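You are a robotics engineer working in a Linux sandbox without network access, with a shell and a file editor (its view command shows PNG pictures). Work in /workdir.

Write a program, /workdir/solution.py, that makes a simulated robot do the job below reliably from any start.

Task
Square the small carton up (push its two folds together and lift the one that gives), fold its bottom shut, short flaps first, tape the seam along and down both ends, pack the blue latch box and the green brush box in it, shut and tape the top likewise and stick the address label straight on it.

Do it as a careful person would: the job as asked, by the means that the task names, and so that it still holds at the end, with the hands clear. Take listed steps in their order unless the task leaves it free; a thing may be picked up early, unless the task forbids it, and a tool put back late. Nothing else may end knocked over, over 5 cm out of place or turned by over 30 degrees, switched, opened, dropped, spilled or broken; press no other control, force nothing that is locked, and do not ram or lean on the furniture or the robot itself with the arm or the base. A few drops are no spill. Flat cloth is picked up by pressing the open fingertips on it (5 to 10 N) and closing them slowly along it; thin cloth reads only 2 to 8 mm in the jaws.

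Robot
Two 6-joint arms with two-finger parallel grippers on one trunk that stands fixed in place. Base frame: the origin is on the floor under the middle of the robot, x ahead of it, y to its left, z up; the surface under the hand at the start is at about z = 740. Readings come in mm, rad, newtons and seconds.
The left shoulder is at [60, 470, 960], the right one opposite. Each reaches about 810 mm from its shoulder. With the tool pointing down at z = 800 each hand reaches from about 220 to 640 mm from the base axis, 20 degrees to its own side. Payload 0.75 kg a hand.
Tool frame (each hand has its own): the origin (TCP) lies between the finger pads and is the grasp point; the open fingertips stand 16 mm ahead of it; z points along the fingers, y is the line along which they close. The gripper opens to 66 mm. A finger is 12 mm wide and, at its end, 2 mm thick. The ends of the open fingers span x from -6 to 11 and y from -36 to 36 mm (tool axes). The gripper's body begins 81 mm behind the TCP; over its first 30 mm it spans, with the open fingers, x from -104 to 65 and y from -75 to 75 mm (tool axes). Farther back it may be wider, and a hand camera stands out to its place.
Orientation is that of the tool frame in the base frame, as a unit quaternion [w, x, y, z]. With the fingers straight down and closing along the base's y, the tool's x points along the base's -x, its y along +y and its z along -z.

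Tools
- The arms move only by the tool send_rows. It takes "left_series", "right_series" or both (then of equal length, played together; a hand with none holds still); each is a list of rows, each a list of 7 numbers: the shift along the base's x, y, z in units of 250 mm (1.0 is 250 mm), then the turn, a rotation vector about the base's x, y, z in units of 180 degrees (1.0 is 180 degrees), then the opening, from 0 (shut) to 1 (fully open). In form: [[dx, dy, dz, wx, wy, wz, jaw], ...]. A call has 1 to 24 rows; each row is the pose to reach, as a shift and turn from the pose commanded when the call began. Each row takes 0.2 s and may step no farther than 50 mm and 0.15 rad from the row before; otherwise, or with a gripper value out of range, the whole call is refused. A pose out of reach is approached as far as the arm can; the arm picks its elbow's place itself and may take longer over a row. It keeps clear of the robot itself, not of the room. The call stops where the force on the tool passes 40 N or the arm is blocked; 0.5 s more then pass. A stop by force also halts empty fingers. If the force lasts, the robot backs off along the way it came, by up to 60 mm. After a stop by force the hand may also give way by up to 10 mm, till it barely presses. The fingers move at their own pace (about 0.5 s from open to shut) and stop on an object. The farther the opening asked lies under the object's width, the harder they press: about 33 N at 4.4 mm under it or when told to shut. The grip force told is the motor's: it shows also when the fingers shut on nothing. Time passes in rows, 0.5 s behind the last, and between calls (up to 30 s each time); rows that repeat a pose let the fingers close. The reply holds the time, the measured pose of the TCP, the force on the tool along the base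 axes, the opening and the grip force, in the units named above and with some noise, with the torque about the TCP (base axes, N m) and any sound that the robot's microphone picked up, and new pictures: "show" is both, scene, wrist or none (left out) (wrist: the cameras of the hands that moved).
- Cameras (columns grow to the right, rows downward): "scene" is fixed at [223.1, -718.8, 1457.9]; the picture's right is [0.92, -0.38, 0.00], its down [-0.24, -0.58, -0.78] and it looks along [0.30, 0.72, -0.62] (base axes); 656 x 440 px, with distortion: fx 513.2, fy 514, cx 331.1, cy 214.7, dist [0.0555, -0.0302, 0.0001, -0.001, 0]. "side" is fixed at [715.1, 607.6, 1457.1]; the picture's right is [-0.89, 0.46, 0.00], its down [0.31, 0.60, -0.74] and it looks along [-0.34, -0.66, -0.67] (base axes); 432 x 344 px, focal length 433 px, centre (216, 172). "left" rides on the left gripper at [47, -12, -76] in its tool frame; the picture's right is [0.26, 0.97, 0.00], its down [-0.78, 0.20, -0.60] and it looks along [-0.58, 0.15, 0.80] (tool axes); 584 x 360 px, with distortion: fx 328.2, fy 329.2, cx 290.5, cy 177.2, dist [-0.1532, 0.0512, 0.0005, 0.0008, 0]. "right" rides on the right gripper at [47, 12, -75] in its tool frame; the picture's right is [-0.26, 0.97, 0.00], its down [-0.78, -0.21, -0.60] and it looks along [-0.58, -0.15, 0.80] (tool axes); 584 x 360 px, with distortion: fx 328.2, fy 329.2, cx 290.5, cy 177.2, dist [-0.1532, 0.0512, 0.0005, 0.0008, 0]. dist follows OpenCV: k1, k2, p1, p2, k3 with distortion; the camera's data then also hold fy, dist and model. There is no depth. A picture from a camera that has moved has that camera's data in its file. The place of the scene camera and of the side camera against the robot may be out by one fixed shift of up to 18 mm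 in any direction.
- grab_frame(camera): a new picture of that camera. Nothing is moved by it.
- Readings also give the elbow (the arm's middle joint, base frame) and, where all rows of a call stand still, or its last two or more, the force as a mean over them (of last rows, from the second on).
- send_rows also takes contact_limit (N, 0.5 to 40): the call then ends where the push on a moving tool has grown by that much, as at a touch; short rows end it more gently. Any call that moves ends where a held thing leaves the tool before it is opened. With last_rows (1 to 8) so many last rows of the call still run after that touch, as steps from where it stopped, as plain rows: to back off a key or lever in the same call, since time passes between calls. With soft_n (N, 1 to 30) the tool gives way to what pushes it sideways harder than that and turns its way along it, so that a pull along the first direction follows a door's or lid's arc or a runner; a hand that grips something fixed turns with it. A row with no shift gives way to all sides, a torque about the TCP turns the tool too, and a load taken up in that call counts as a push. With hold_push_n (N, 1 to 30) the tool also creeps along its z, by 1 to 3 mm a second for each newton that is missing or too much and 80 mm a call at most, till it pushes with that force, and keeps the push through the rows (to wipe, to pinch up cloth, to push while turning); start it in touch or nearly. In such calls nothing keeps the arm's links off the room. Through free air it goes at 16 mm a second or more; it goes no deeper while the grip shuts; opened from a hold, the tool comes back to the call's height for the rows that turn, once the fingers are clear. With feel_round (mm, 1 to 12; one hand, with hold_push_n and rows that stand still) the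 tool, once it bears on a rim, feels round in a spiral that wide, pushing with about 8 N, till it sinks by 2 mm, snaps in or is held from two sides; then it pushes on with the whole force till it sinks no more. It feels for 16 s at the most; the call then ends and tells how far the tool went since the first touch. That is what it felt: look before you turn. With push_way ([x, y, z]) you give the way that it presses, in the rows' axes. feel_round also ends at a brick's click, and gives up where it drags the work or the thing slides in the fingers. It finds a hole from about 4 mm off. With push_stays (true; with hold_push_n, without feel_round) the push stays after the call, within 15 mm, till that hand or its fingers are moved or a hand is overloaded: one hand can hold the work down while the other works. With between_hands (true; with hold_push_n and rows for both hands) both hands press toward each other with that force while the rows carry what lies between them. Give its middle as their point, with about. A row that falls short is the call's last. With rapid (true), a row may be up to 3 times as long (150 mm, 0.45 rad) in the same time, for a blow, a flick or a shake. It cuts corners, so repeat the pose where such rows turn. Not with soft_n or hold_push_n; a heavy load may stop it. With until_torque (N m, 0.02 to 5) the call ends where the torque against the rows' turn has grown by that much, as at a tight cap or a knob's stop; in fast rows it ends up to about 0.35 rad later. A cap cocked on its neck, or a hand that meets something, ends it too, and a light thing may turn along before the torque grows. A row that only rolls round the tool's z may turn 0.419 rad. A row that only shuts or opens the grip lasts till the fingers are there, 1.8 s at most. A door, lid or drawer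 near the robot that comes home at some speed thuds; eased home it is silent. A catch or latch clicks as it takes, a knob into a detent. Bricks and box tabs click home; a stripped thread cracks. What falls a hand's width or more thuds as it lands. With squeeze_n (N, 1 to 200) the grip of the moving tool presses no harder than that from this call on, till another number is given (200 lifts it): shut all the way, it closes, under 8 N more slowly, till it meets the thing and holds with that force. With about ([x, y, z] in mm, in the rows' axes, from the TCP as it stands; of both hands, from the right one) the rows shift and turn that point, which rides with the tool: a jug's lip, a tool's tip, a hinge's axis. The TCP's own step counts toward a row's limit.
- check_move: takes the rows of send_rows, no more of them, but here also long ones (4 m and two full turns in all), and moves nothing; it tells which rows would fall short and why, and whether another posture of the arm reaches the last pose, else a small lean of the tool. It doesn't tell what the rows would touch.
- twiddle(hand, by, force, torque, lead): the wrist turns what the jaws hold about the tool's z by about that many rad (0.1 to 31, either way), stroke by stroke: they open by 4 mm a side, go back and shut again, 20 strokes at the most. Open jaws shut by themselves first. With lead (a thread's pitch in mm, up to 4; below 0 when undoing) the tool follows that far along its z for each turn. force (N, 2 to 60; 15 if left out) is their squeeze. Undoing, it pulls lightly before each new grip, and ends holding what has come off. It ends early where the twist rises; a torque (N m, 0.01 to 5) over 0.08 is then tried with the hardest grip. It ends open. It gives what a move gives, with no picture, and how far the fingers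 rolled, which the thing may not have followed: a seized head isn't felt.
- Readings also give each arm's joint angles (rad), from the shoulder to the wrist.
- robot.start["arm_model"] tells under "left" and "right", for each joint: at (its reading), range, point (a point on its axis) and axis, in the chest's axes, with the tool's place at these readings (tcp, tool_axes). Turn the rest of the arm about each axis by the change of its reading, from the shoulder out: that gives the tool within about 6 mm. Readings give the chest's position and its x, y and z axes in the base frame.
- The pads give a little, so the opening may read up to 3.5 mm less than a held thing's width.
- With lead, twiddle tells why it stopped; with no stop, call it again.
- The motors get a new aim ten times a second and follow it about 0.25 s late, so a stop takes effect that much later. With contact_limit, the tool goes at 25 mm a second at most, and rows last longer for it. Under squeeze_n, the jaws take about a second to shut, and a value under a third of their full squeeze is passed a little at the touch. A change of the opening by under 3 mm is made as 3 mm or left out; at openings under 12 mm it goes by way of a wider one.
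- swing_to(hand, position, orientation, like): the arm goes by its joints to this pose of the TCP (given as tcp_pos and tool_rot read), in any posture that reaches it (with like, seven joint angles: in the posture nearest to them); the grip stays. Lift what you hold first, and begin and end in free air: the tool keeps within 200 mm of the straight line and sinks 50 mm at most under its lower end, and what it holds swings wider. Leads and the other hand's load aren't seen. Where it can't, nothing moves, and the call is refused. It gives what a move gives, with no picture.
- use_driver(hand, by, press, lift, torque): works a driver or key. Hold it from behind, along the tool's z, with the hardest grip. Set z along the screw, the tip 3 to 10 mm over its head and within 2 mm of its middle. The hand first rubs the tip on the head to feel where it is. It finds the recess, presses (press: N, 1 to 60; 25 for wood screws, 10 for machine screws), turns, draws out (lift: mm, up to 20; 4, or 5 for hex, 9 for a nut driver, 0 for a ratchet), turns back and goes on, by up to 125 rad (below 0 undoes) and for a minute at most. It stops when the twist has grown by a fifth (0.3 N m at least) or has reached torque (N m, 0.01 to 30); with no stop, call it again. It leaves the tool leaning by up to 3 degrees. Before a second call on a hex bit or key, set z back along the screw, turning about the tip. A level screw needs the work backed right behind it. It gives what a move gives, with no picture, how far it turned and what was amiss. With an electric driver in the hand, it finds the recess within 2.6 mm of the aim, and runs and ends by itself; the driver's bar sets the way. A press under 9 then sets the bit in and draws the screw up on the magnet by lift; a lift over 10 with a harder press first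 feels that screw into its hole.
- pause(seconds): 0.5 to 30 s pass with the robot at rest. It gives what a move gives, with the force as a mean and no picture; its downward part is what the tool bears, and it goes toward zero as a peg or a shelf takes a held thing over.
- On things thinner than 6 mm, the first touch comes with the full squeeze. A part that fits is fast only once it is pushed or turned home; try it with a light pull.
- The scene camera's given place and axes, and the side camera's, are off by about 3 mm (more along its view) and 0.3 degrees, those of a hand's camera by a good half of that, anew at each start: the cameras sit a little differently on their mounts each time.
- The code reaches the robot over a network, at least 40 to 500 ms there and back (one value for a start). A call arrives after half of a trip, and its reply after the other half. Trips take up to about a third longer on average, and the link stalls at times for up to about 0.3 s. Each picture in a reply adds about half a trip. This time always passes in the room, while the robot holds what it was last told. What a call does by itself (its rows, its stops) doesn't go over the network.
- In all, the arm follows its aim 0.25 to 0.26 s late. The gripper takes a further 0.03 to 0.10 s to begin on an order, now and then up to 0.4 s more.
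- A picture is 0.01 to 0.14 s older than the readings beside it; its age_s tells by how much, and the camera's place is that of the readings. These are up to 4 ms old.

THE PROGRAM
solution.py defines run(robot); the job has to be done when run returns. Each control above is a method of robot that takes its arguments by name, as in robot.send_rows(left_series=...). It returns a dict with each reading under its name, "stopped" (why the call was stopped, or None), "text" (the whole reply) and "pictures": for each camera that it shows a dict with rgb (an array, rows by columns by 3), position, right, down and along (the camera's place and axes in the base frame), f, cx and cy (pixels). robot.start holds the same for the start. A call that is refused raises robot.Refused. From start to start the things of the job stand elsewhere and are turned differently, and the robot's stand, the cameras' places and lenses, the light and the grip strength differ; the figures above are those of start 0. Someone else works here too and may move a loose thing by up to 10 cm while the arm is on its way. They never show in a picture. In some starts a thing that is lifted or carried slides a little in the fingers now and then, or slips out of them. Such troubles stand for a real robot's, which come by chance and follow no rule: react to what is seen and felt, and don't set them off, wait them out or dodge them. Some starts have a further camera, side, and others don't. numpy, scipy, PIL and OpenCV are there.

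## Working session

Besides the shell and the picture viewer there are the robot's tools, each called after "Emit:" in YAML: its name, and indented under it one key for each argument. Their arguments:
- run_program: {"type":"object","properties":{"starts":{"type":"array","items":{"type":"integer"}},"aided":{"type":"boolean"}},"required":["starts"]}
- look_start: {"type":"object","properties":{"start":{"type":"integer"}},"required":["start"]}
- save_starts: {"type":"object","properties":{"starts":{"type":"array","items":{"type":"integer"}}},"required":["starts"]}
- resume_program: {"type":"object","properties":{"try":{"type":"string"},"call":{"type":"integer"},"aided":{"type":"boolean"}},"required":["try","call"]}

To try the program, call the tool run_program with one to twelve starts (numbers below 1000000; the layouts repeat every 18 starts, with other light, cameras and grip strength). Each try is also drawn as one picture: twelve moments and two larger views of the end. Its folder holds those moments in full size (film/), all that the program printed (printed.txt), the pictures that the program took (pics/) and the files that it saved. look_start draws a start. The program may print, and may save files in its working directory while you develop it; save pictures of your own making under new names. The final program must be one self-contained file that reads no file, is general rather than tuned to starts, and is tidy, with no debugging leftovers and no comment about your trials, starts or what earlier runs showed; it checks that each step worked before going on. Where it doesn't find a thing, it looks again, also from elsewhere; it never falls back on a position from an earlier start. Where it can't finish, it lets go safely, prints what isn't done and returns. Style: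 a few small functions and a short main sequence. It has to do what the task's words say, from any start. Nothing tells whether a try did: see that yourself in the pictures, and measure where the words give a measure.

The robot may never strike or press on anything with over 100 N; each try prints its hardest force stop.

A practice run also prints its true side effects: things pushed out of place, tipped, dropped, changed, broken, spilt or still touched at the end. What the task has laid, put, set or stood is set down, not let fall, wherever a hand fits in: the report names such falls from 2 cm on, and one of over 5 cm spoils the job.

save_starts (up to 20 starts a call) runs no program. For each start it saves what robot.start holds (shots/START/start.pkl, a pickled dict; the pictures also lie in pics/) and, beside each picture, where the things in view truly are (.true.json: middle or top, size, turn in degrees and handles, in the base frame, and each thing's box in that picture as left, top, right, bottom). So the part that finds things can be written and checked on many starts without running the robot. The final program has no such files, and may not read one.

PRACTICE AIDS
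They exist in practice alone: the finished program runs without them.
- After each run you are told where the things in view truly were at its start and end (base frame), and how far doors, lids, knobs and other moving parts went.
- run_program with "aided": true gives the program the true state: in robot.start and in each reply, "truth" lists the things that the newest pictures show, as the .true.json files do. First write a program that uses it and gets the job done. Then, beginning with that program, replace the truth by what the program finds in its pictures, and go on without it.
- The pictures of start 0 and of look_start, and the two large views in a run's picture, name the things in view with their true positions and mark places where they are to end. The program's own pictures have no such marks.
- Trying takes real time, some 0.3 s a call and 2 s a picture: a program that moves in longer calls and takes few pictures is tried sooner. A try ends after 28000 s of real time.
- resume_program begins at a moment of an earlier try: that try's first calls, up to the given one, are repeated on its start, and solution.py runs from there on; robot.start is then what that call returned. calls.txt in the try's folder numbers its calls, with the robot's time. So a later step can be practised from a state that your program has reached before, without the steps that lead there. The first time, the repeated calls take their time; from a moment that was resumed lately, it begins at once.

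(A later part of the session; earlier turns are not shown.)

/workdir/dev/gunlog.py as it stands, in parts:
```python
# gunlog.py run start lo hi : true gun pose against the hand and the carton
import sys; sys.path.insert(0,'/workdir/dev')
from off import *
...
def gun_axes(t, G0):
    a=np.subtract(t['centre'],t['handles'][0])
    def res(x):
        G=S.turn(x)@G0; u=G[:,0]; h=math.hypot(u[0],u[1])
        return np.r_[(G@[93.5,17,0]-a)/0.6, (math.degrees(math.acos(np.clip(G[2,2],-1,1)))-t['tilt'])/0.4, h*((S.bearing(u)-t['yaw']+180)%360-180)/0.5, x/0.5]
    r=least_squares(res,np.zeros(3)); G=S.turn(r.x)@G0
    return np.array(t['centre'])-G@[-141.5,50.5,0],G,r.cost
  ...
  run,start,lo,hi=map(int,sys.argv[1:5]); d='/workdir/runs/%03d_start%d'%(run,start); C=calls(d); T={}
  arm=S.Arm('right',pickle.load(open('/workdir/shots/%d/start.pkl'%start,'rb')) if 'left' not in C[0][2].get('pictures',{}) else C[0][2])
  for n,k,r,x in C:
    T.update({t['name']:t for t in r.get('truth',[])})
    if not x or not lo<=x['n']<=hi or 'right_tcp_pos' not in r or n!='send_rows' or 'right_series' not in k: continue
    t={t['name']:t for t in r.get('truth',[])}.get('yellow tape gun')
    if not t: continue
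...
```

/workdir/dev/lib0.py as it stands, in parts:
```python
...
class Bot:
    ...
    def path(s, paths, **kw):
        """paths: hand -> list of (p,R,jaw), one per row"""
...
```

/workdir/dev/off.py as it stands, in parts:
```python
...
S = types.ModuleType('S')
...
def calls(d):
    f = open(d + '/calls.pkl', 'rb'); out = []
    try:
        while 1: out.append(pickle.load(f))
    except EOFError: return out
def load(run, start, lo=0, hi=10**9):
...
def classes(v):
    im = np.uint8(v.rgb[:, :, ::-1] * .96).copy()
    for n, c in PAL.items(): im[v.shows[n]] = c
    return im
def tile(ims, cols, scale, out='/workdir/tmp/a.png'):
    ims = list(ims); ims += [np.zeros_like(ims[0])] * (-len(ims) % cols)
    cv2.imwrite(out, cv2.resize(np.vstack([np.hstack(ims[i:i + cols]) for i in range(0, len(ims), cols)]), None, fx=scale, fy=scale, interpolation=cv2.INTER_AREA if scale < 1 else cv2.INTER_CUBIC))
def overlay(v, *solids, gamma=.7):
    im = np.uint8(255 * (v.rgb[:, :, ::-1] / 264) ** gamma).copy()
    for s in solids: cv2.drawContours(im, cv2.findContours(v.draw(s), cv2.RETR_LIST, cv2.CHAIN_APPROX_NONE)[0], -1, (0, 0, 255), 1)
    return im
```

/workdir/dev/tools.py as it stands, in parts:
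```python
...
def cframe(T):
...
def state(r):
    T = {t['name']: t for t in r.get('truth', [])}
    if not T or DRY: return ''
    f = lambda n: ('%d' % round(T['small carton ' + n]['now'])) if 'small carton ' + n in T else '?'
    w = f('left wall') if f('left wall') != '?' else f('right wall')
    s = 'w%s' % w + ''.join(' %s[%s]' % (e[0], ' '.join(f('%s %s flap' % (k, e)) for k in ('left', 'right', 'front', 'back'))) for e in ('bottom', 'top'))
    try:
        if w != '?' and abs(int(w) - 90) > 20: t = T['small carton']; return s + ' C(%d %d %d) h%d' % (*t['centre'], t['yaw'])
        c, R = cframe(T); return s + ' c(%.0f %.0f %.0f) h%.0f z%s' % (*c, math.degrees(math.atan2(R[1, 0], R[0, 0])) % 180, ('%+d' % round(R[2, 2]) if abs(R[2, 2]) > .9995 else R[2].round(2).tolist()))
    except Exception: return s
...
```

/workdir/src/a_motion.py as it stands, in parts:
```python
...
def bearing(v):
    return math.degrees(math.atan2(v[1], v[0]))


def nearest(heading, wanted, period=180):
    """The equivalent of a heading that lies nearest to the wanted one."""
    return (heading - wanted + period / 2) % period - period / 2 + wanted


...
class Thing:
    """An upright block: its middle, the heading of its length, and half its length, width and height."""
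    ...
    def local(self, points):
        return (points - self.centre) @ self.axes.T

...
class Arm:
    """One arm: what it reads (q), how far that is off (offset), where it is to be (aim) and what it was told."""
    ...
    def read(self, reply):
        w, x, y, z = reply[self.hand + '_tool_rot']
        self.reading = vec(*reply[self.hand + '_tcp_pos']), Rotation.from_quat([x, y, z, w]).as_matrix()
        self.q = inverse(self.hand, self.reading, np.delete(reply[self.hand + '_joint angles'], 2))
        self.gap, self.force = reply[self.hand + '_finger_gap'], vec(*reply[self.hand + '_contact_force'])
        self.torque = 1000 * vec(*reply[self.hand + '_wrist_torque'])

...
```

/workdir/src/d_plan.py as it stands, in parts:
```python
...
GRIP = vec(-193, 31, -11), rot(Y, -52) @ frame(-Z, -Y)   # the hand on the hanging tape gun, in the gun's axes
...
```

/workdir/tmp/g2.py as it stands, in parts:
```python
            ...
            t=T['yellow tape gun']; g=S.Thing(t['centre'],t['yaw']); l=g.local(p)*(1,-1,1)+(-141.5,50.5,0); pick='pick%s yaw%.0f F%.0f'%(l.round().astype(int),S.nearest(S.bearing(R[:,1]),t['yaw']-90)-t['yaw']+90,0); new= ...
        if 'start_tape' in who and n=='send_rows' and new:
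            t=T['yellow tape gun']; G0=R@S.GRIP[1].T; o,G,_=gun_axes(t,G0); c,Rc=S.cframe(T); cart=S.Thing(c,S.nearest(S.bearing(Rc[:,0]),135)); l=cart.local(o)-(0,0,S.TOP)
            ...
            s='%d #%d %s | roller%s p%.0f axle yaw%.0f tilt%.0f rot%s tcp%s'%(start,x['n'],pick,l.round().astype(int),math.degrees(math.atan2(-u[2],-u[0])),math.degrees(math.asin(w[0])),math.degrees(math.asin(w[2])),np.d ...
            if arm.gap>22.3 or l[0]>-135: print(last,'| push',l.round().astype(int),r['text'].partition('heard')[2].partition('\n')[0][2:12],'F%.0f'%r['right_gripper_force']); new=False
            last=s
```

```bash
cd /workdir && cat > tmp/g3.py <<'E'
import sys; sys.path.insert(0,'/workdir/dev')
from gunlog import *
import re,os
# every push on the start wall and the rise after it
for d in sorted(glob.glob('/workdir/runs/05[1-4]_start*')):
    start=int(d.split('start')[1]); C=calls(d); T={}
    arm=S.Arm('right',pickle.load(open('/workdir/shots/%d/start.pkl'%(start%18),'rb'))); prev=''
    for n,k,r,x in C:
        T.update({t['name']:t for t in r.get('truth',[])})
        if not x or 'right_tcp_pos' not in r: continue
        who=[w[0] for w in x['who']]
        if 'start_tape' in who and n=='send_rows':
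            arm.read(r); arm.offset=x['cal']['right'][0]; p,R=arm.pose
            t=T['yellow tape gun']; G0=R@S.GRIP[1].T; o,G,_=gun_axes(t,G0); c,Rc=S.cframe(T); cart=S.Thing(c,S.nearest(S.bearing(Rc[:,0]),135)); l=cart.local(o)-(0,0,S.TOP)
            u,w=cart.axes@G[:,0],cart.axes@G[:,2]; h=r['text'].partition('heard')[2].partition('\n')[0][2:12]
            wall=[t for nme,t in T.items() if nme.endswith('left wall')][0]['now']
            s='(%d %d %d) y%.1f t%.1f T%.2f g%.1f %s'%(*l,math.degrees(math.asin(w[0])),math.degrees(math.asin(w[2])),arm.torque@w/1000 if 0 else arm.torque@G[:,2]/1000,arm.gap,h)
            if prev and l[2]>-30 and l[0]>-135: print(d[-11:].replace('_start',''),x['n'],'F%.0f w%.0f'%(r['right_gripper_force'],wall),prev,'->',s); prev=''
            elif l[2]<-35 and l[0]>-135: prev=s
E
python3 tmp/g3.py
```

```text
/0510 251 F34 w88 (-126 -10 -57) y-2.1 t3.2 T1.16 g22.7 rip -> (-126 -9 -13) y-1.5 t3.1 T0.94 g23.0 rip, rip
/0510 471 F34 w88 (-125 -5 -58) y-1.5 t1.2 T1.12 g22.7 rip, snap, -> (-124 -7 -15) y-2.5 t1.1 T0.91 g23.0 snap, rip,
05113 237 F33 w88 (-125 3 -64) y0.7 t0.1 T1.27 g22.4  -> (-124 3 -18) y0.9 t0.1 T1.08 g22.8 rip, rip
05117 221 F24 w87 (-127 0 -63) y1.8 t2.0 T1.07 g23.1  -> (-126 -2 -14) y-1.5 t1.0 T0.82 g23.1 rip, rip
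/0515 230 F33 w88 (-126 1 -59) y1.8 t0.2 T0.96 g22.5 rip -> (-126 3 -14) y1.9 t0.0 T1.04 g22.8 rip
/0518 215 F33 w88 (-124 -4 -63) y-0.9 t1.2 T1.09 g22.7  -> (-125 -3 -16) y-0.9 t1.2 T1.17 g22.7 rip, ripTraceback (most recent call last):
  File "/workdir/tmp/g3.py", line 6, in <module>
    start=int(d.split('start')[1]); C=calls(d); T={}
                                      ~~~~~^^^
  File "/workdir/dev/off.py", line 8, in calls
    f = open(d + '/calls.pkl', 'rb'); out = []
FileNotFoundError: [Errno 2] No such file or directory: '/workdir/runs/052_start13/calls.pkl'
```

```bash
cd /workdir && sed -i "s#05\[1-4\]_start\*#05[34]_start*#" tmp/g3.py && python3 tmp/g3.py
```

```text
05319 247 F29 w88 (-127 -2 -58) y-1.2 t1.2 T0.99 g22.8 rip -> (-126 -3 -13) y-2.0 t0.9 T1.03 g23.0 rip
05327 262 F32 w88 (-124 -9 -61) y0.5 t1.8 T1.09 g22.6  -> (-124 -9 -15) y0.7 t1.8 T0.96 g22.8 rip, rip
05328 304 F32 w88 (-125 4 -61) y1.3 t-0.2 T0.98 g22.5  -> (-125 4 -14) y1.2 t-0.0 T1.20 g22.7 rip, rip
05330 257 F28 w87 (-127 16 -73) y1.0 t-3.0 T1.20 g22.9  -> (-126 17 -22) y1.0 t-3.0 T1.08 g22.9 
05330 262 F28 w88 (-126 13 -71) y0.5 t-3.1 T2.02 g23.3  -> (-128 11 -26) y-3.6 t-4.1 T1.78 g23.5 rip
05330 362 F28 w88 (-119 6 -64) y-1.6 t0.9 T1.12 g23.1  -> (-119 7 -17) y-1.5 t0.9 T1.06 g23.1 rip, rip
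05330 457 F28 w87 (-125 2 -64) y1.1 t-0.0 T1.22 g23.1  -> (-125 3 -15) y1.2 t-0.0 T1.18 g23.1 rip, rip
05332 265 F20 w88 (-125 -13 -59) y-1.8 t3.8 T0.91 g23.3  -> (-125 -22 -12) y-6.0 t4.1 T0.49 g23.7 
05332 271 F21 w88 (-126 -33 -59) y-13.1 t3.0 T0.91 g24.8  -> (-128 -34 -14) y-12.8 t4.1 T0.69 g25.2 
05332 276 F21 w88 (-129 -48 -61) y-20.2 t5.0 T1.07 g27.0  -> (-129 -52 -13) y-21.8 t5.2 T0.90 g27.4 
05332 339 F21 w87 (-127 6 -56) y0.5 t1.8 T0.86 g23.3 rip -> (-126 2 -9) y-0.7 t1.9 T0.89 g23.3 rip
05333 256 F33 w88 (-126 0 -63) y-0.6 t0.8 T1.26 g22.8  -> (-126 3 -16) y1.4 t0.9 T1.19 g22.8 rip, rip
05437 266 F22 w88 (-125 -8 -65) y-1.4 t1.8 T1.08 g23.5  -> (-125 -12 -18) y-3.3 t1.9 T1.11 g23.6 
05437 272 F22 w88 (-127 -32 -68) y-15.2 t2.1 T1.24 g25.5  -> (-128 -34 -23) y-14.7 t3.1 T0.91 g25.8 
05437 278 F22 w88 (-128 -47 -71) y-20.3 t4.1 T1.30 g27.7  -> (-128 -47 -23) y-21.3 t4.0 T1.18 g27.9 
05437 340 F22 w88 (-127 -3 -64) y-1.5 t1.1 T1.02 g23.1  -> (-126 -6 -18) y-3.3 t1.0 T1.03 g23.5 rip, rip
05437 565 F22 w88 (-126 -12 -67) y-3.4 t1.0 T0.97 g23.6 rip -> (-123 -11 -19) y-2.6 t1.0 T1.16 g23.6 rip, snap,
05439 247 F33 w88 (-125 9 -53) y1.1 t-0.1 T1.17 g22.4 rip -> (-126 9 -8) y0.8 t0.1 T0.99 g22.6 rip
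05440 272 F33 w88 (-126 10 -55) y0.4 t-1.0 T1.15 g22.6 rip -> (-126 8 -12) y0.1 t-0.8 T1.28 g22.6 rip
05440 505 F33 w88 (-126 9 -54) y0.5 t-2.1 T1.18 g22.9 rip -> (-125 7 -8) y0.2 t-1.8 T1.10 g22.9 rip
05440 598 F33 w88 (-126 8 -48) y0.2 t-1.9 T0.89 g22.6 rip -> (-120 10 2) y0.4 t-1.9 T0.61 g22.6 rip, rip
05442 280 F33 w88 (-126 -7 -65) y-1.6 t2.1 T1.01 g22.9  -> (-125 -9 -15) y-2.6 t2.1 T1.08 g22.9 rip, rip
05442 517 F33 w88 (-125 -1 -65) y0.2 t0.8 T1.15 g23.1 rip -> (-125 -4 -19) y-0.0 t1.2 T1.02 g23.1 snap, rip,
05443 264 F21 w88 (-125 -11 -60) y0.3 t2.9 T1.02 g23.4 rip -> (-126 -15 -13) y-3.7 t2.0 T0.76 g23.7 
05443 269 F22 w88 (-127 -28 -64) y-10.4 t3.0 T1.11 g24.9  -> (-128 -32 -17) y-13.4 t3.1 T0.91 g25.5 
05443 275 F22 w88 (-129 -45 -66) y-18.7 t3.9 T1.04 g27.3  -> (-127 -48 -19) y-20.2 t3.9 T1.25 g27.6 
05443 337 F22 w87 (-126 -13 -65) y-2.6 t1.9 T0.96 g23.7  -> (-126 -14 -20) y-2.7 t1.9 T0.80 g23.7 
05443 343 F22 w87 (-128 -32 -69) y-13.7 t2.1 T1.20 g25.2  -> (-128 -33 -24) y-13.3 t3.0 T0.94 g25.8 
05443 349 F22 w88 (-126 -44 -73) y-17.6 t2.8 T1.63 g27.9  -> (-129 -45 -27) y-20.6 t2.0 T1.28 g27.9 
05443 410 F22 w88 (-125 -10 -61) y-1.2 t1.9 T0.92 g23.4  -> (-126 -11 -15) y-2.3 t2.0 T0.74 g23.4 rip
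05446 270 F33 w87 (-126 3 -54) y1.7 t0.1 T1.25 g22.2 rip -> (-126 5 -10) y1.9 t-0.0 T1.01 g22.5 rip
05446 366 F33 w87 (-127 7 -53) y-1.8 t-0.9 T1.25 g22.2 rip -> (-125 11 -8) y0.4 t-0.2 T1.03 g22.5 rip, rip
05446 460 F34 w87 (-126 15 -58) y0.8 t-1.1 T1.24 g22.5 rip -> (-126 14 -11) y1.0 t-1.1 T0.98 g22.5 rip
05450 358 F33 w87 (-126 -12 -53) y-4.2 t3.0 T1.06 g22.9 rip -> (-126 -11 -11) y-1.5 t3.7 T0.85 g23.2 
05450 363 F33 w87 (-126 -27 -57) y-10.5 t4.1 T1.25 g23.8  -> (-127 -33 -9) y-13.5 t4.1 T1.14 g24.1 
05450 368 F33 w88 (-128 -51 -54) y-19.5 t7.0 T1.36 g25.6  -> (-127 -54 -7) y-20.3 t7.9 T1.12 g25.8 
05450 435 F33 w87 (-127 -8 -54) y-2.0 t3.1 T1.03 g22.6 rip -> (-124 -9 -8) y-3.1 t3.0 T0.84 g22.9 rip, rip
05450 542 F34 w87 (-126 -16 -57) y-3.1 t3.0 T1.04 g22.9  -> (-127 -19 -14) y-4.1 t3.3 T0.91 g23.2 
05450 549 F32 w87 (-127 -29 -61) y-10.3 t3.9 T1.06 g23.8  -> (-127 -39 -14) y-13.2 t5.2 T1.19 g24.1 
05450 554 F33 w87 (-128 -56 -57) y-20.9 t7.2 T1.31 g25.6  -> (-128 -61 -12) y-21.9 t8.0 T1.13 g26.1 
```

```bash
cd /workdir && cat tmp/g1.py; cat > tmp/g4.py <<'E'
import sys; sys.path.insert(0,'/workdir/dev')
from gunlog import *
out=[]
for start in (37,39,40,42,43,46,50):
    arms,views,_=load(54,start)
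    vs=[v for v in views if v.arm.hand=='right' and v.who and ('hold_down' in v.who or 'start_tape' in v.who or (v.who.count('take_gun')==1 and 'approach' not in v.who))]
    for v in vs:
        out.append(dict(start=start,n=v.n,who=v.who,picture=v.picture,truth=v.truth,q=v.q,place=v.place,axes=v.axes,rgb=np.float16(v.rgb),free=v.free))
    C=calls('/workdir/runs/054_start%d'%start)
    cal={x['n']:x['cal']['right'] for n,k,r,x in C if x}
    for o in out:
        if o['start']==start: o['cal']=cal[o['n']]; o['lens']=arms['right'].lens
    print(start,[(v.n,v.who[-3:]) for v in vs][:4])
pickle.dump(out,open('/workdir/tmp/held.pkl','wb'))
E
python3 tmp/g4.py
```

```text
import sys; sys.path.insert(0,'/workdir/dev')
from off import *
ims=[]
for start in (37,43):
    arms,views,T=load(54,start,200)
    vs=[v for v in views if v.who and v.who[-3] in('take_gun','hold_down','start_tape') and 'approach' not in v.who][:4]
    for v in vs[:3]: print(start,v.n,v.who[-4:],v.arm.hand); ims.append(np.uint8(255*(v.picture['rgb'][:,:,::-1]/255)**.7))
tile(ims,3,0.9)
37 [(249, ['take_gun', 'snap', 'f']), (260, ['hold_down', 'snap', 'f']), (323, ['take_gun', 'snap', 'f']), (334, ['hold_down', 'snap', 'f'])]
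39 [(228, ['take_gun', 'snap', 'f']), (239, ['hold_down', 'snap', 'f']), (252, ['start_tape', 'snap', 'f'])]
40 [(256, ['take_gun', 'snap', 'f']), (264, ['hold_down', 'snap', 'f']), (277, ['start_tape', 'snap', 'f']), (489, ['take_gun', 'snap', 'f'])]
42 [(262, ['take_gun', 'snap', 'f']), (272, ['hold_down', 'snap', 'f']), (285, ['start_tape', 'snap', 'f']), (501, ['take_gun', 'snap', 'f'])]
43 [(245, ['take_gun', 'snap', 'f']), (256, ['hold_down', 'snap', 'f']), (318, ['take_gun', 'snap', 'f']), (329, ['hold_down', 'snap', 'f'])]
46 [(252, ['take_gun', 'snap', 'f']), (263, ['hold_down', 'snap', 'f']), (275, ['start_tape', 'snap', 'f']), (349, ['take_gun', 'snap', 'f'])]
50 [(341, ['take_gun', 'snap', 'f']), (349, ['hold_down', 'snap', 'f']), (416, ['take_gun', 'snap', 'f']), (426, ['hold_down', 'snap', 'f'])]
```

```bash
cd /workdir && cat > tmp/g5.py <<'E'
import sys; sys.path.insert(0,'/workdir/dev')
from off import *
H=pickle.load(open('/workdir/tmp/held.pkl','rb'))
sel=[h for h in H if (h['start'],h['n']) in ((37,249),(37,260),(43,245),(43,256),(46,252),(46,263))]
tile([np.uint8(255*(h['picture']['rgb'][:,:,::-1]/255)**.6) for h in sel],2,1.15)
E
python3 tmp/g5.py
```

```text
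(no output)
```

View /workdir/tmp/a.png

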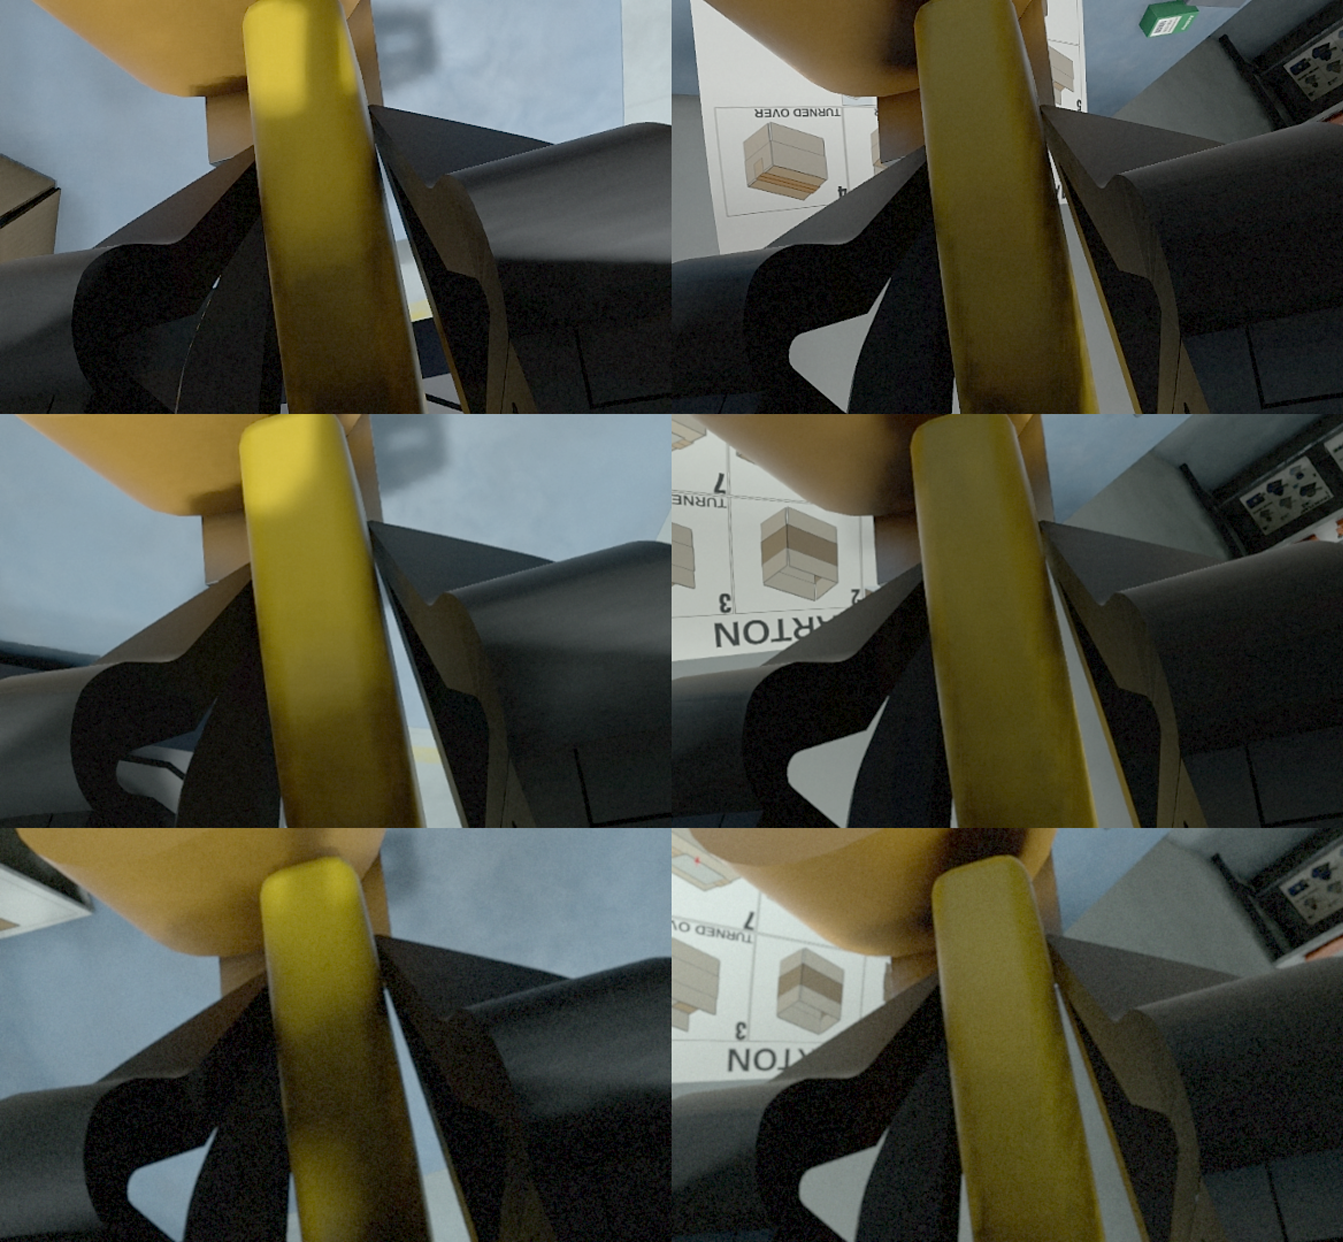

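```bash
cd /workdir && (python3 dev/gl.py 54 46 280 318; echo;  python3 dev/gl.py 54 40 515 552) | grep -v put_ba | cut -c1-110
```

```text
#282 draw_t99 (22 5 10) p90 err[  6 -16  -3] rot[1 1 1] tcp[-189   28    0] g22 rip, rip
#283 draw_t00 (73 0 9) p50 err[  5 -10  -3] rot[ 0 -1  1] tcp[-194   26    2] g22 rip, rip
#284 draw_t01 (98 1 9) p33 err[  1 -11   0] rot[ 0 -1  1] tcp[-195   26    2] g22 rip
#285 draw_t03 (107 1 9) p33 err[  6 -13  -6] rot[1 0 1] tcp[-194   26    3] g22 
#286 draw_t03 (113 0 8) p33 err[  2 -12  -1] rot[0 0 1] tcp[-195   27    3] g22 
#287 draw_t03 (124 -2 -1) p35 err[  6 -12  -5] rot[ 0 -1  0] tcp[-194   26    3] g22 
#288 draw_t06 (111 -1 11) p31 err[  8 -11  -7] rot[ 0 -1  0] tcp[-195   26    2] g22 
#289 draw_t06 (111 0 10) p30 err[  7 -11  -7] rot[ 0 -1  1] tcp[-195   27    3] g22 
#290 draw_t06 (107 1 10) p29 err[  3 -12  -1] rot[ 0 -1  0] tcp[-195   27    3] g22 
#291 draw_t06 (107 1 9) p29 err[  1 -12   1] rot[0 0 0] tcp[-195   26    3] g22 
#292 draw_t06 (106 1 10) p28 err[  0 -11   3] rot[ 0 -1  1] tcp[-195   26    2] g22 
#293 draw_t06 (105 2 10) p26 err[  1 -11   1] rot[ 0 -1  2] tcp[-195   27    2] g22 
#294 draw_t06 (104 1 8) p26 err[  4 -11  -3] rot[ 0 -1  3] tcp[-195   27    2] g22 
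#295 draw_t08 (88 1 9) p23 err[  7 -13  -8] rot[ 1 -1  3] tcp[-195   27    3] g22 
#296 draw_t09 (56 4 9) p20 err[  5 -14  -5] rot[2 0 4] tcp[-195   29    2] g22 rip
#297 cut_ta17 (25 4 9) p24 err[  8 -14  -8] rot[1 0 4] tcp[-196   28    2] g22 rip, rip
#298 cut_ta19 (19 5 10) p35 err[  4 -12  -4] rot[1 0 4] tcp[-194   27    2] g22 
#299 cut_ta19 (14 5 9) p41 err[  5 -11  -3] rot[0 0 5] tcp[-194   27    2] g22 
#300 cut_ta19 (12 5 9) p49 err[ 4 -9 -4] rot[ 0 -1  4] tcp[-193   27    1] g22 rip
#301 cut_ta19 (9 4 10) p55 err[ 8 -7 -6] rot[-1 -2  5] tcp[-192   28    1] g22 
#302 cut_ta17 (9 6 8) p35 err[  7 -13  -5] rot[1 0 5] tcp[-194   28    2] g22 
#303 cut_ta17 (27 4 10) p24 err[ 11 -15 -13] rot[1 0 5] tcp[-195   28    2] g22 rip
#304 cut_ta19 (21 3 9) p36 err[ 10 -13  -8] rot[1 0 4] tcp[-194   27    2] g22 
#305 cut_ta19 (17 3 10) p42 err[  9 -12  -7] rot[ 1 -1  5] tcp[-194   27    2] g22 
#306 cut_ta19 (14 3 10) p49 err[ 10 -10  -7] rot[ 1 -1  5] tcp[-193   27    1] g22 
#307 cut_ta19 (12 3 9) p56 err[11 -8 -6] rot[ 0 -1  4] tcp[-193   27    1] g22 rip
#308 cut_ta17 (7 8 10) p34 err[  7 -11  -7] rot[ 1 -1  6] tcp[-194   28    2] g23 
#309 cut_ta17 (21 2 8) p22 err[  6 -11  -7] rot[ 2 -1  5] tcp[-195   29    2] g23 rip
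#310 cut_ta19 (15 4 9) p33 err[  6 -11  -5] rot[ 1 -1  6] tcp[-195   28    2] g23 
#311 cut_ta19 (11 5 9) p40 err[ 5 -8 -5] rot[ 1 -1  6] tcp[-193   28    1] g23 rip
#312 cut_ta19 (7 5 9) p47 err[ 7 -6 -5] rot[ 1 -2  6] tcp[-193   28    2] g23 
#313 cut_ta19 (4 5 9) p54 err[11 -5 -8] rot[-1 -2  6] tcp[-192   28    1] g23 

#517 draw_t99 (26 5 9) p90 err[  0 -13  -3] rot[2 2 0] tcp[-189   33   -5] g22 rip, rip
#518 draw_t00 (79 6 9) p51 err[-6 -9  0] rot[1 0 0] tcp[-190   28   -2] g22 rip, rip
#519 draw_t01 (103 6 9) p34 err[ -3 -10  -1] rot[1 0 0] tcp[-190   27   -1] g22 rip
#520 draw_t03 (113 5 8) p35 err[ 1 -9 -5] rot[1 0 0] tcp[-191   26   -1] g22 
#521 draw_t03 (125 2 -2) p37 err[ 2 -9 -6] rot[ 1 -1 -1] tcp[-190   26   -1] g22 
#522 draw_t06 (116 5 7) p33 err[  0 -10  -5] rot[ 1  0 -1] tcp[-190   26   -1] g22 
#523 draw_t06 (112 7 8) p31 err[ -4 -10   0] rot[ 1  0 -1] tcp[-191   27   -1] g22 
#524 draw_t06 (110 8 9) p31 err[ -4 -11   1] rot[ 1  0 -1] tcp[-191   26    0] g22 
#525 draw_t06 (108 7 9) p30 err[-4 -9  2] rot[ 1  0 -1] tcp[-191   26   -1] g22 
#526 draw_t06 (106 9 10) p29 err[ -3 -10   0] rot[1 0 0] tcp[-191   26   -1] g22 
#527 draw_t06 (105 9 10) p28 err[-4 -9  0] rot[1 0 1] tcp[-191   26   -1] g22 
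#528 draw_t06 (102 8 9) p27 err[-4 -8  1] rot[ 1 -1  2] tcp[-191   27   -1] g22 
#529 draw_t08 (87 6 10) p24 err[ 4 -8 -8] rot[ 1 -1  2] tcp[-192   26   -1] g22 
#530 draw_t09 (56 10 9) p21 err[  0 -11  -5] rot[2 0 3] tcp[-191   27   -2] g22 rip
#531 cut_ta17 (24 11 9) p23 err[  2 -12  -6] rot[3 1 4] tcp[-192   28   -2] g22 rip, rip
#532 cut_ta19 (19 12 10) p35 err[ 2 -9 -7] rot[1 0 4] tcp[-190   28   -3] g22 
#533 cut_ta19 (18 12 9) p42 err[ 0 -6 -5] rot[ 1 -1  4] tcp[-190   29   -3] g22 
#534 cut_ta19 (13 12 9) p49 err[ 4 -4 -7] rot[ 0 -1  5] tcp[-190   29   -3] g23 rip
#535 cut_ta19 (10 11 9) p56 err[ 6 -1 -8] rot[ 0 -2  5] tcp[-189   29   -4] g23 
#536 cut_ta17 (7 9 10) p35 err[ 5 -4 -9] rot[ 1 -1  6] tcp[-191   28   -3] g23 
#537 cut_ta17 (25 6 11) p24 err[  7  -9 -13] rot[2 0 4] tcp[-191   28   -2] g22 rip
#538 cut_ta19 (23 7 9) p37 err[ 3 -7 -7] rot[ 2 -1  3] tcp[-190   29   -3] g22 
#539 cut_ta19 (21 7 9) p44 err[ 0 -5 -5] rot[ 2 -1  3] tcp[-190   28   -3] g22 
#540 cut_ta19 (18 8 9) p50 err[ 2 -4 -6] rot[ 1 -1  3] tcp[-190   29   -3] g22 
#541 cut_ta19 (16 9 9) p58 err[ 3 -2 -6] rot[ 2 -2  3] tcp[-189   30   -3] g22 
#542 cut_ta17 (9 12 8) p35 err[-1 -4 -4] rot[ 2 -1  5] tcp[-190   28   -3] g23 rip
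#543 cut_ta17 (21 4 8) p22 err[-1 -3 -3] rot[ 1 -2  5] tcp[-191   28   -2] g23 rip
#544 cut_ta19 (15 8 10) p33 err[ 2 -4 -6] rot[ 2 -2  6] tcp[-191   28   -2] g23 
#545 cut_ta19 (13 11 10) p40 err[-1 -4 -4] rot[ 2 -2  6] tcp[-190   29   -2] g23 rip
#546 cut_ta19 (11 11 9) p48 err[ 3  0 -6] rot[ 1 -2  5] tcp[-190   29   -3] g23 
#547 cut_ta19 (9 10 9) p55 err[ 1  3 -6] rot[ 1 -3  5] tcp[-189   30   -3] g23 
```

```bash
cd /workdir && cat dev/lg.sh; W=190 bash dev/lg.sh 54 38 2 3 'bend_walls|raise_fold|locate' | head -48
```

```text
# lg.sh run start from_mark to_mark [regex]
awk -v a="$3" -v b="$4" 'BEGIN{on=(a==0)} /^== mark/{on=($3>=a && $3<b)} on' /workdir/runs/$(printf %03d $1)_start$2/log.txt | grep -v " t \(look\|calibration_views\|sweep\|survey\|let_go\)" | grep -E "${5:-.}" | sed 's/ t\[[^]]*\]//; s/ b\[0 [0?] [0?] [0?]\]//; s/ z-1$//; s/ z\[-\?0\.[01][0-9]\?, \(1.0\|0.99\), -\?0.0\]//; s/, / /g; s/'"'"'//g' | cut -c1-${W:-170}
#132 415s t raise_fold:1260 L(341 -99 818) e(0 -1 -3) F(2 -3 0) g0 R(393 -463 824) e(-1 0 -4) F(-2 0 -1) g66 w2 C(364 -223 742) h-82
#133 417s m raise_fold:1261 L(341 -101 754) e(0 -1 -1) F(-2 2 1) g0 R(392 -459 760) e(-2 2 -6) F(1 0 -2) g66 w2 C(364 -223 742) h-82
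#136 422s m raise_fold:1264 L(341 -101 741) e(-1 0 1) F(0 0 1) g0 R(391 -461 746) e(-2 -1 -2) F(1 -1 6) g66 w2 C(364 -223 742) h-82
#137 424s m raise_fold:1266 L(343 -107 742) e(1 -1 2) F(3 -2 1) g0 R(392 -455 756) e(-1 0 0) F(0 0 0) g66 w2 C(364 -223 742) h-82
#138 425s m raise_fold:1268 L(344 -114 741) e(1 -1 1) F(4 0 2) g0 R(390 -446 755) e(-2 3 0) F(-2 -5 -1) g66 w2 C(364 -221 742) h-82
#139 427s m raise_fold:1270 L(344 -114 742) e(1 -2 1) F(0 11 0) g0 R(391 -446 755) e(-1 3 0) F(1 -14 -1) g66 w2 C(364 -222 742) h-82
#140 430s m raise_fold:1272 L(343 -114 741) e(0 -2 1) F(0 10 0) g0 R(391 -441 787) e(0 4 1) F(7 -14 0) g66 w14 C(364 -222 742) h-82
#141 432s m raise_fold:1275 L(344 -114 741) e(1 -1 1) F(-2 6 5) g0 R(391 -428 825) e(1 1 2) F(6 -4 1) g66 w26 C(364 -221 745) h-82
#142 434s m raise_fold:1275 L(344 -114 741) e(1 -1 1) F(-2 4 2) g0 R(386 -403 855) e(0 2 1) F(4 -3 1) g66 w44 C(364 -221 742) h-82
#143 437s m raise_fold:1275 L(344 -114 741) e(1 -1 1) F(0 4 1) g0 R(381 -371 880) e(0 4 2) F(4 -1 1) g66 w61 C(364 -222 742) h-82
#144 439s m raise_fold:1275 L(344 -114 741) e(1 -1 1) F(0 5 2) g0 R(376 -336 895) e(-1 3 2) F(1 -2 1) g66 w76 c(366 -241 815) h98
#145 441s m raise_fold:1275 L(344 -114 741) e(1 -1 1) F(0 4 2) g0 R(372 -298 900) e(0 2 2) F(1 -2 2) g66 w91 c(364 -223 820) h98
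#146 443s m bend_walls:1285 R(370 -300 896) e(-1 0 -3) F(0 -2 3) g66 w90 c(364 -224 820) h98
#147 445s m bend_walls:1286 L(337 -80 775) e(-2 3 -5) F(0 -1 -1) g0 w89 c(363 -224 819) h98
#148 450s t bend_walls:1288 L(307 370 994) e(-3 0 -6) F(-1 2 -2) g66 w40 C(355 -162 742) h-82
#149 454s m bend_walls:1289 R(357 -228 869) e(-4 -2 -9) F(0 0 0) g66 w40 C(355 -162 742) h-82
#150 456s m bend_walls:1290 R(357 -225 866) e(-3 -2 -10) F(1 1 0) g66 w40 C(355 -162 742) h-82
#151 458s m bend_walls:1292 R(356 -219 846) e(-3 -3 -8) F(1 0 -2) g66 w40 C(355 -162 742) h-82
#154 471s m bend_walls:1295 R(368 -277 921) e(0 -2 2) F(0 -1 -2) g66 w40 C(355 -162 742) h-82
#155 473s m bend_walls:1296 R(367 -276 964) e(-1 -1 1) F(0 -1 -1) g66 w40 C(355 -162 742) h-82
#170 513s t raise_fold:1260 L(333 -39 818) e(1 -1 -2) F(-1 0 -1) g0 R(381 -369 914) e(0 0 -4) F(4 1 -1) g66 w40
#171 515s m raise_fold:1261 L(332 -41 753) e(0 -1 -2) F(1 -2 -1) g0 R(379 -366 852) e(-1 0 -4) F(-2 0 -2) g66 w40
#173 518s m raise_fold:1275 L(331 -55 741) e(-2 -2 1) F(-1 3 3) g0 R(376 -339 852) e(-1 6 -2) F(4 1 -2) g66 w39
#174 521s m raise_fold:1275 L(331 -55 741) e(-2 -3 1) F(-2 3 1) g0 R(372 -309 879) e(-1 6 1) F(-2 0 -1) g66 w39
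#175 523s m raise_fold:1275 L(331 -55 741) e(-2 -3 1) F(-1 2 1) g0 R(366 -273 894) e(-2 5 1) F(2 2 0) g66 w39
#176 525s m raise_fold:1275 L(331 -55 741) e(-3 -3 1) F(-2 3 1) g0 R(359 -235 896) e(-4 5 -2) F(1 1 -1) g66 w39
#177 527s m bend_walls:1285 R(359 -239 889) e(-3 1 -10) F(2 0 0) g66 w39
#178 529s m bend_walls:1286 L(329 -20 774) e(-1 2 -6) F(-1 -1 0) g0 w39
#179 533s t bend_walls:1288 L(307 372 995) e(-3 2 -5) F(-1 2 -3) g66 w39
#180 536s m bend_walls:1289 R(347 -169 865) e(-4 -3 -13) F(1 1 -1) g66 w39
#181 539s m bend_walls:1290 R(348 -166 860) e(-3 -3 -16) F(4 5 0) g66 w39
#182 541s m bend_walls:1292 R(348 -158 844) e(-3 -2 -11) F(1 2 0) g66 w39
#185 554s m bend_walls:1295 R(358 -215 916) e(-1 0 -2) F(0 0 0) g66 w39
#186 555s m bend_walls:1296 R(359 -214 962) e(0 1 -1) F(2 3 2) g66 w39
#201 594s t raise_fold:1260 L(332 -41 816) e(0 -2 -4) F(1 -3 -2) g0 R(379 -371 913) e(-2 -1 -3) F(-4 0 -4) g66 w39 C(355 -163 742) h-82
#202 597s m raise_fold:1261 L(330 -40 753) e(-2 1 -3) F(-2 1 -1) g0 R(378 -369 852) e(-2 -1 -2) F(-1 0 -2) g66 w39 C(355 -163 742) h-82
#205 601s m raise_fold:1275 L(331 -57 742) e(-3 -4 2) F(1 -1 0) g0 R(376 -340 856) e(-1 6 2) F(-1 -1 0) g66 w38 C(355 -165 742) h-82
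#206 603s m raise_fold:1275 L(330 -56 742) e(-3 -3 1) F(-1 2 2) g0 R(373 -309 879) e(0 6 1) F(-1 1 -1) g66 w38 C(355 -165 742) h-82
#207 606s m raise_fold:1275 L(330 -56 742) e(-3 -4 1) F(0 3 1) g0 R(368 -271 895) e(0 7 2) F(1 0 0) g66 w38 C(355 -165 742) h-82
#208 608s m raise_fold:1275 L(330 -56 742) e(-3 -4 1) F(-1 1 0) g0 R(359 -234 898) e(-3 6 0) F(1 1 -1) g66 w38 C(355 -165 742) h-82
#209 610s m bend_walls:1285 R(358 -240 889) e(-4 0 -10) F(-2 0 -2) g66 w38 C(355 -165 742) h-82
#210 611s m bend_walls:1286 L(328 -22 776) e(-2 1 -4) F(-1 1 0) g0 w38 C(355 -165 742) h-82
#211 616s t bend_walls:1288 L(306 370 997) e(-4 0 -3) F(0 0 -1) g66 w38 C(355 -165 742) h-82
#212 619s m bend_walls:1289 R(348 -169 866) e(-4 -3 -12) F(-1 0 -1) g66 w38 C(355 -165 742) h-82
#213 622s m bend_walls:1290 R(347 -166 861) e(-4 -3 -15) F(0 -1 -1) g66 w38 C(355 -165 742) h-82
#214 624s m bend_walls:1292 R(347 -159 843) e(-3 -2 -12) F(-1 0 -2) g66 w38 C(355 -165 742) h-82
#219 639s m bend_walls:1295 R(360 -216 917) e(1 -1 -2) F(2 2 0) g66 w38 C(355 -165 742) h-82
#220 641s m bend_walls:1296 R(360 -214 963) e(1 2 0) F(-1 -1 -1) g66 w38 C(355 -165 742) h-82
```

```bash
cd /workdir && for s in 37 39 40 42 43 46 50; do W=150 bash dev/lg.sh 54 $s 2 3 'bend_walls:128|w9[01] ' | head -5 | sed 's/L([^)]*) e([^)]*) F([^)]*) g[0-9]* //'; done; grep -n "^#14[5-9] " runs/054_start38/log.txt | cut -c1-330
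```

```text
#137 375s m raise_fold:1275 R(410 -190 901) e(1 2 3) F(-3 -5 2) g66 w90 c(429 -117 820) h74
#138 377s m bend_walls:1285 R(410 -190 898) e(1 0 -1) F(2 0 11) g66 w90 c(429 -118 820) h74
#139 379s m bend_walls:1286 w89 c(429 -117 819) h75
#140 383s t bend_walls:1288 w89 c(428 -117 819) h75
#141 387s m bend_walls:1289 R(426 -119 867) e(-3 0 -11) F(-1 0 3) g66 w127 C(421 -134 742) h-105
#113 316s m raise_fold:1275 R(393 -188 900) e(2 0 2) F(2 -5 4) g66 w90 c(380 -117 820) h98
#114 318s m bend_walls:1285 R(391 -188 896) e(0 0 -3) F(2 0 6) g66 w90 c(380 -117 820) h98
#115 320s m bend_walls:1286 w90 c(379 -117 819) h98
#116 324s t bend_walls:1288 w90 c(379 -117 819) h98
#117 327s m bend_walls:1289 R(380 -113 874) e(-1 0 -4) F(-1 3 6) g66 w121 C(379 -119 742) h-82
#141 376s m raise_fold:1275 R(500 -240 898) e(2 -2 0) F(2 -6 0) g66 w90 c(487 -165 820) h96
#142 377s m bend_walls:1285 R(499 -240 895) e(1 -2 -4) F(5 -1 9) g66 w90 c(486 -165 820) h96
#143 379s m bend_walls:1286 w90 c(486 -165 819) h96
#144 384s t bend_walls:1288 w90 c(486 -165 819) h96
#145 387s m bend_walls:1289 R(487 -163 865) e(-2 0 -13) F(6 4 4) g66 w126
#153 394s m raise_fold:1275 R(379 -207 902) e(0 -2 4) F(-2 -6 2) g66 w90 c(368 -130 820) h100
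#154 396s m bend_walls:1285 R(380 -206 899) e(0 -2 0) F(0 -2 10) g66 w90 c(368 -130 820) h100
#155 398s m bend_walls:1286 w90 c(368 -130 819) h100
#156 402s t bend_walls:1288 w90 c(368 -130 819) h100
#157 406s m bend_walls:1289 R(365 -132 871) e(-2 -1 -7) F(-2 0 2) g66 w126 C(369 -143 742) h-81
#128 385s m raise_fold:1275 R(373 -288 901) e(1 0 2) F(-1 -4 7) g66 w91 c(364 -210 820) h93
#129 387s m bend_walls:1285 R(372 -288 898) e(1 0 -2) F(0 -3 6) g66 w90 c(364 -211 820) h93
#130 389s m bend_walls:1286 w90 c(364 -211 819) h93
#131 394s t bend_walls:1288 w90 c(364 -211 819) h93
#132 397s m bend_walls:1289 R(367 -213 870) e(-2 0 -8) F(-1 2 2) g65 w125 C(363 -223 742) h-87
#127 354s m raise_fold:1275 R(372 -313 900) e(-2 0 2) F(0 -4 1) g66 w90 c(377 -235 820) h91
#128 355s m bend_walls:1285 R(370 -315 897) e(-3 -2 -2) F(4 -1 3) g66 w89 c(376 -236 819) h91
#129 357s m bend_walls:1286 w89 c(376 -236 818) h91
#130 362s t bend_walls:1288 w89 c(376 -236 818) h91
#131 365s m bend_walls:1289 R(369 -236 877) e(-4 2 -1) F(0 5 7) g65 w120 C(376 -232 742) h-90
#222 572s m raise_fold:1275 R(412 -266 902) e(0 0 4) F(-1 -6 4) g66 w90 c(391 -191 820) h102
#223 574s m bend_walls:1285 R(411 -266 899) e(0 0 0) F(0 -3 6) g66 w90 c(391 -191 820) h102
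#224 576s m bend_walls:1286 w90 c(391 -191 819) h102
#225 580s t bend_walls:1288 w90 c(391 -191 819) h102
#226 584s m bend_walls:1289 R(392 -192 872) e(-4 0 -6) F(-2 0 2) g66 w125 C(390 -203 742) h-78
99:#145 441s m raise_fold:1275 L(344 -114 741) e(1 -1 1) F(0 4 2) g0 R(372 -298 900) e(0 2 2) F(1 -2 2) g66 w91 b[0 ? 0 0] t[0 ? 0 0] c(364 -223 820) h98 z[0.0, 1.0, -0.0]
100:#146 443s m bend_walls:1285 R(370 -300 896) e(-1 0 -3) F(0 -2 3) g66 w90 b[0 ? 0 0] t[0 ? 0 0] c(364 -224 820) h98 z[0.01, 1.0, 0.0]
101:#147 445s m bend_walls:1286 L(337 -80 775) e(-2 3 -5) F(0 -1 -1) g0 w89 b[0 ? 0 0] t[0 ? 0 0] c(363 -224 819) h98 z[0.01, 1.0, -0.0]
102:#148 450s t bend_walls:1288 L(307 370 994) e(-3 0 -6) F(-1 2 -2) g66 w40 b[0 ? 0 0] t[0 ? 0 0] C(355 -162 742) h-82
103:#149 454s m bend_walls:1289 R(357 -228 869) e(-4 -2 -9) F(0 0 0) g66 w40 b[0 ? 0 0] t[0 ? 0 0] C(355 -162 742) h-82
```

```bash
cd /workdir && cat > tmp/p1.py <<'E'
import sys; sys.path.insert(0,'/workdir/dev')
from off import *
ims=[]
for start in (39,37,42):
    arms,views,T=load(54,start,300)
    mk=pickle.load(open('/workdir/runs/054_start%d/mark_11.pkl'%start,'rb'))
    for v in [v for v in views if v.who and 'is_packed' in v.who][1:2]:
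        t=v.truth; print(start,v.n,[t[k]['centre']+[t[k]['yaw'],t[k]['tilt']] for k in ('green brush box','blue latch box')])
        ims+= [overlay(v,gamma=.6),classes(v)]
print(mk.keys(), mk['found'].keys() if 'found' in mk else '')
tile(ims,2,0.9)
E
python3 tmp/p1.py
```

```text
39 396 [[323.0, -73.0, 763.0, 44.0, 0], [375.0, -24.0, 767.0, 43.0, 0]]
37 486 [[310.0, -71.0, 763.0, 44.0, 0], [360.0, -22.0, 767.0, 45.0, 0]]
42 424 [[329.0, -63.0, 763.0, -135.0, 0], [382.0, -16.0, 767.0, 44.0, 0]]
dict_keys(['n', 'step', 'truth', 'arms', 'things', 'found', 'fallen', 'other', 'places']) dict_keys(['carton', 'blue box', 'green box', 'label', 'tape gun', 'leaflet'])
```

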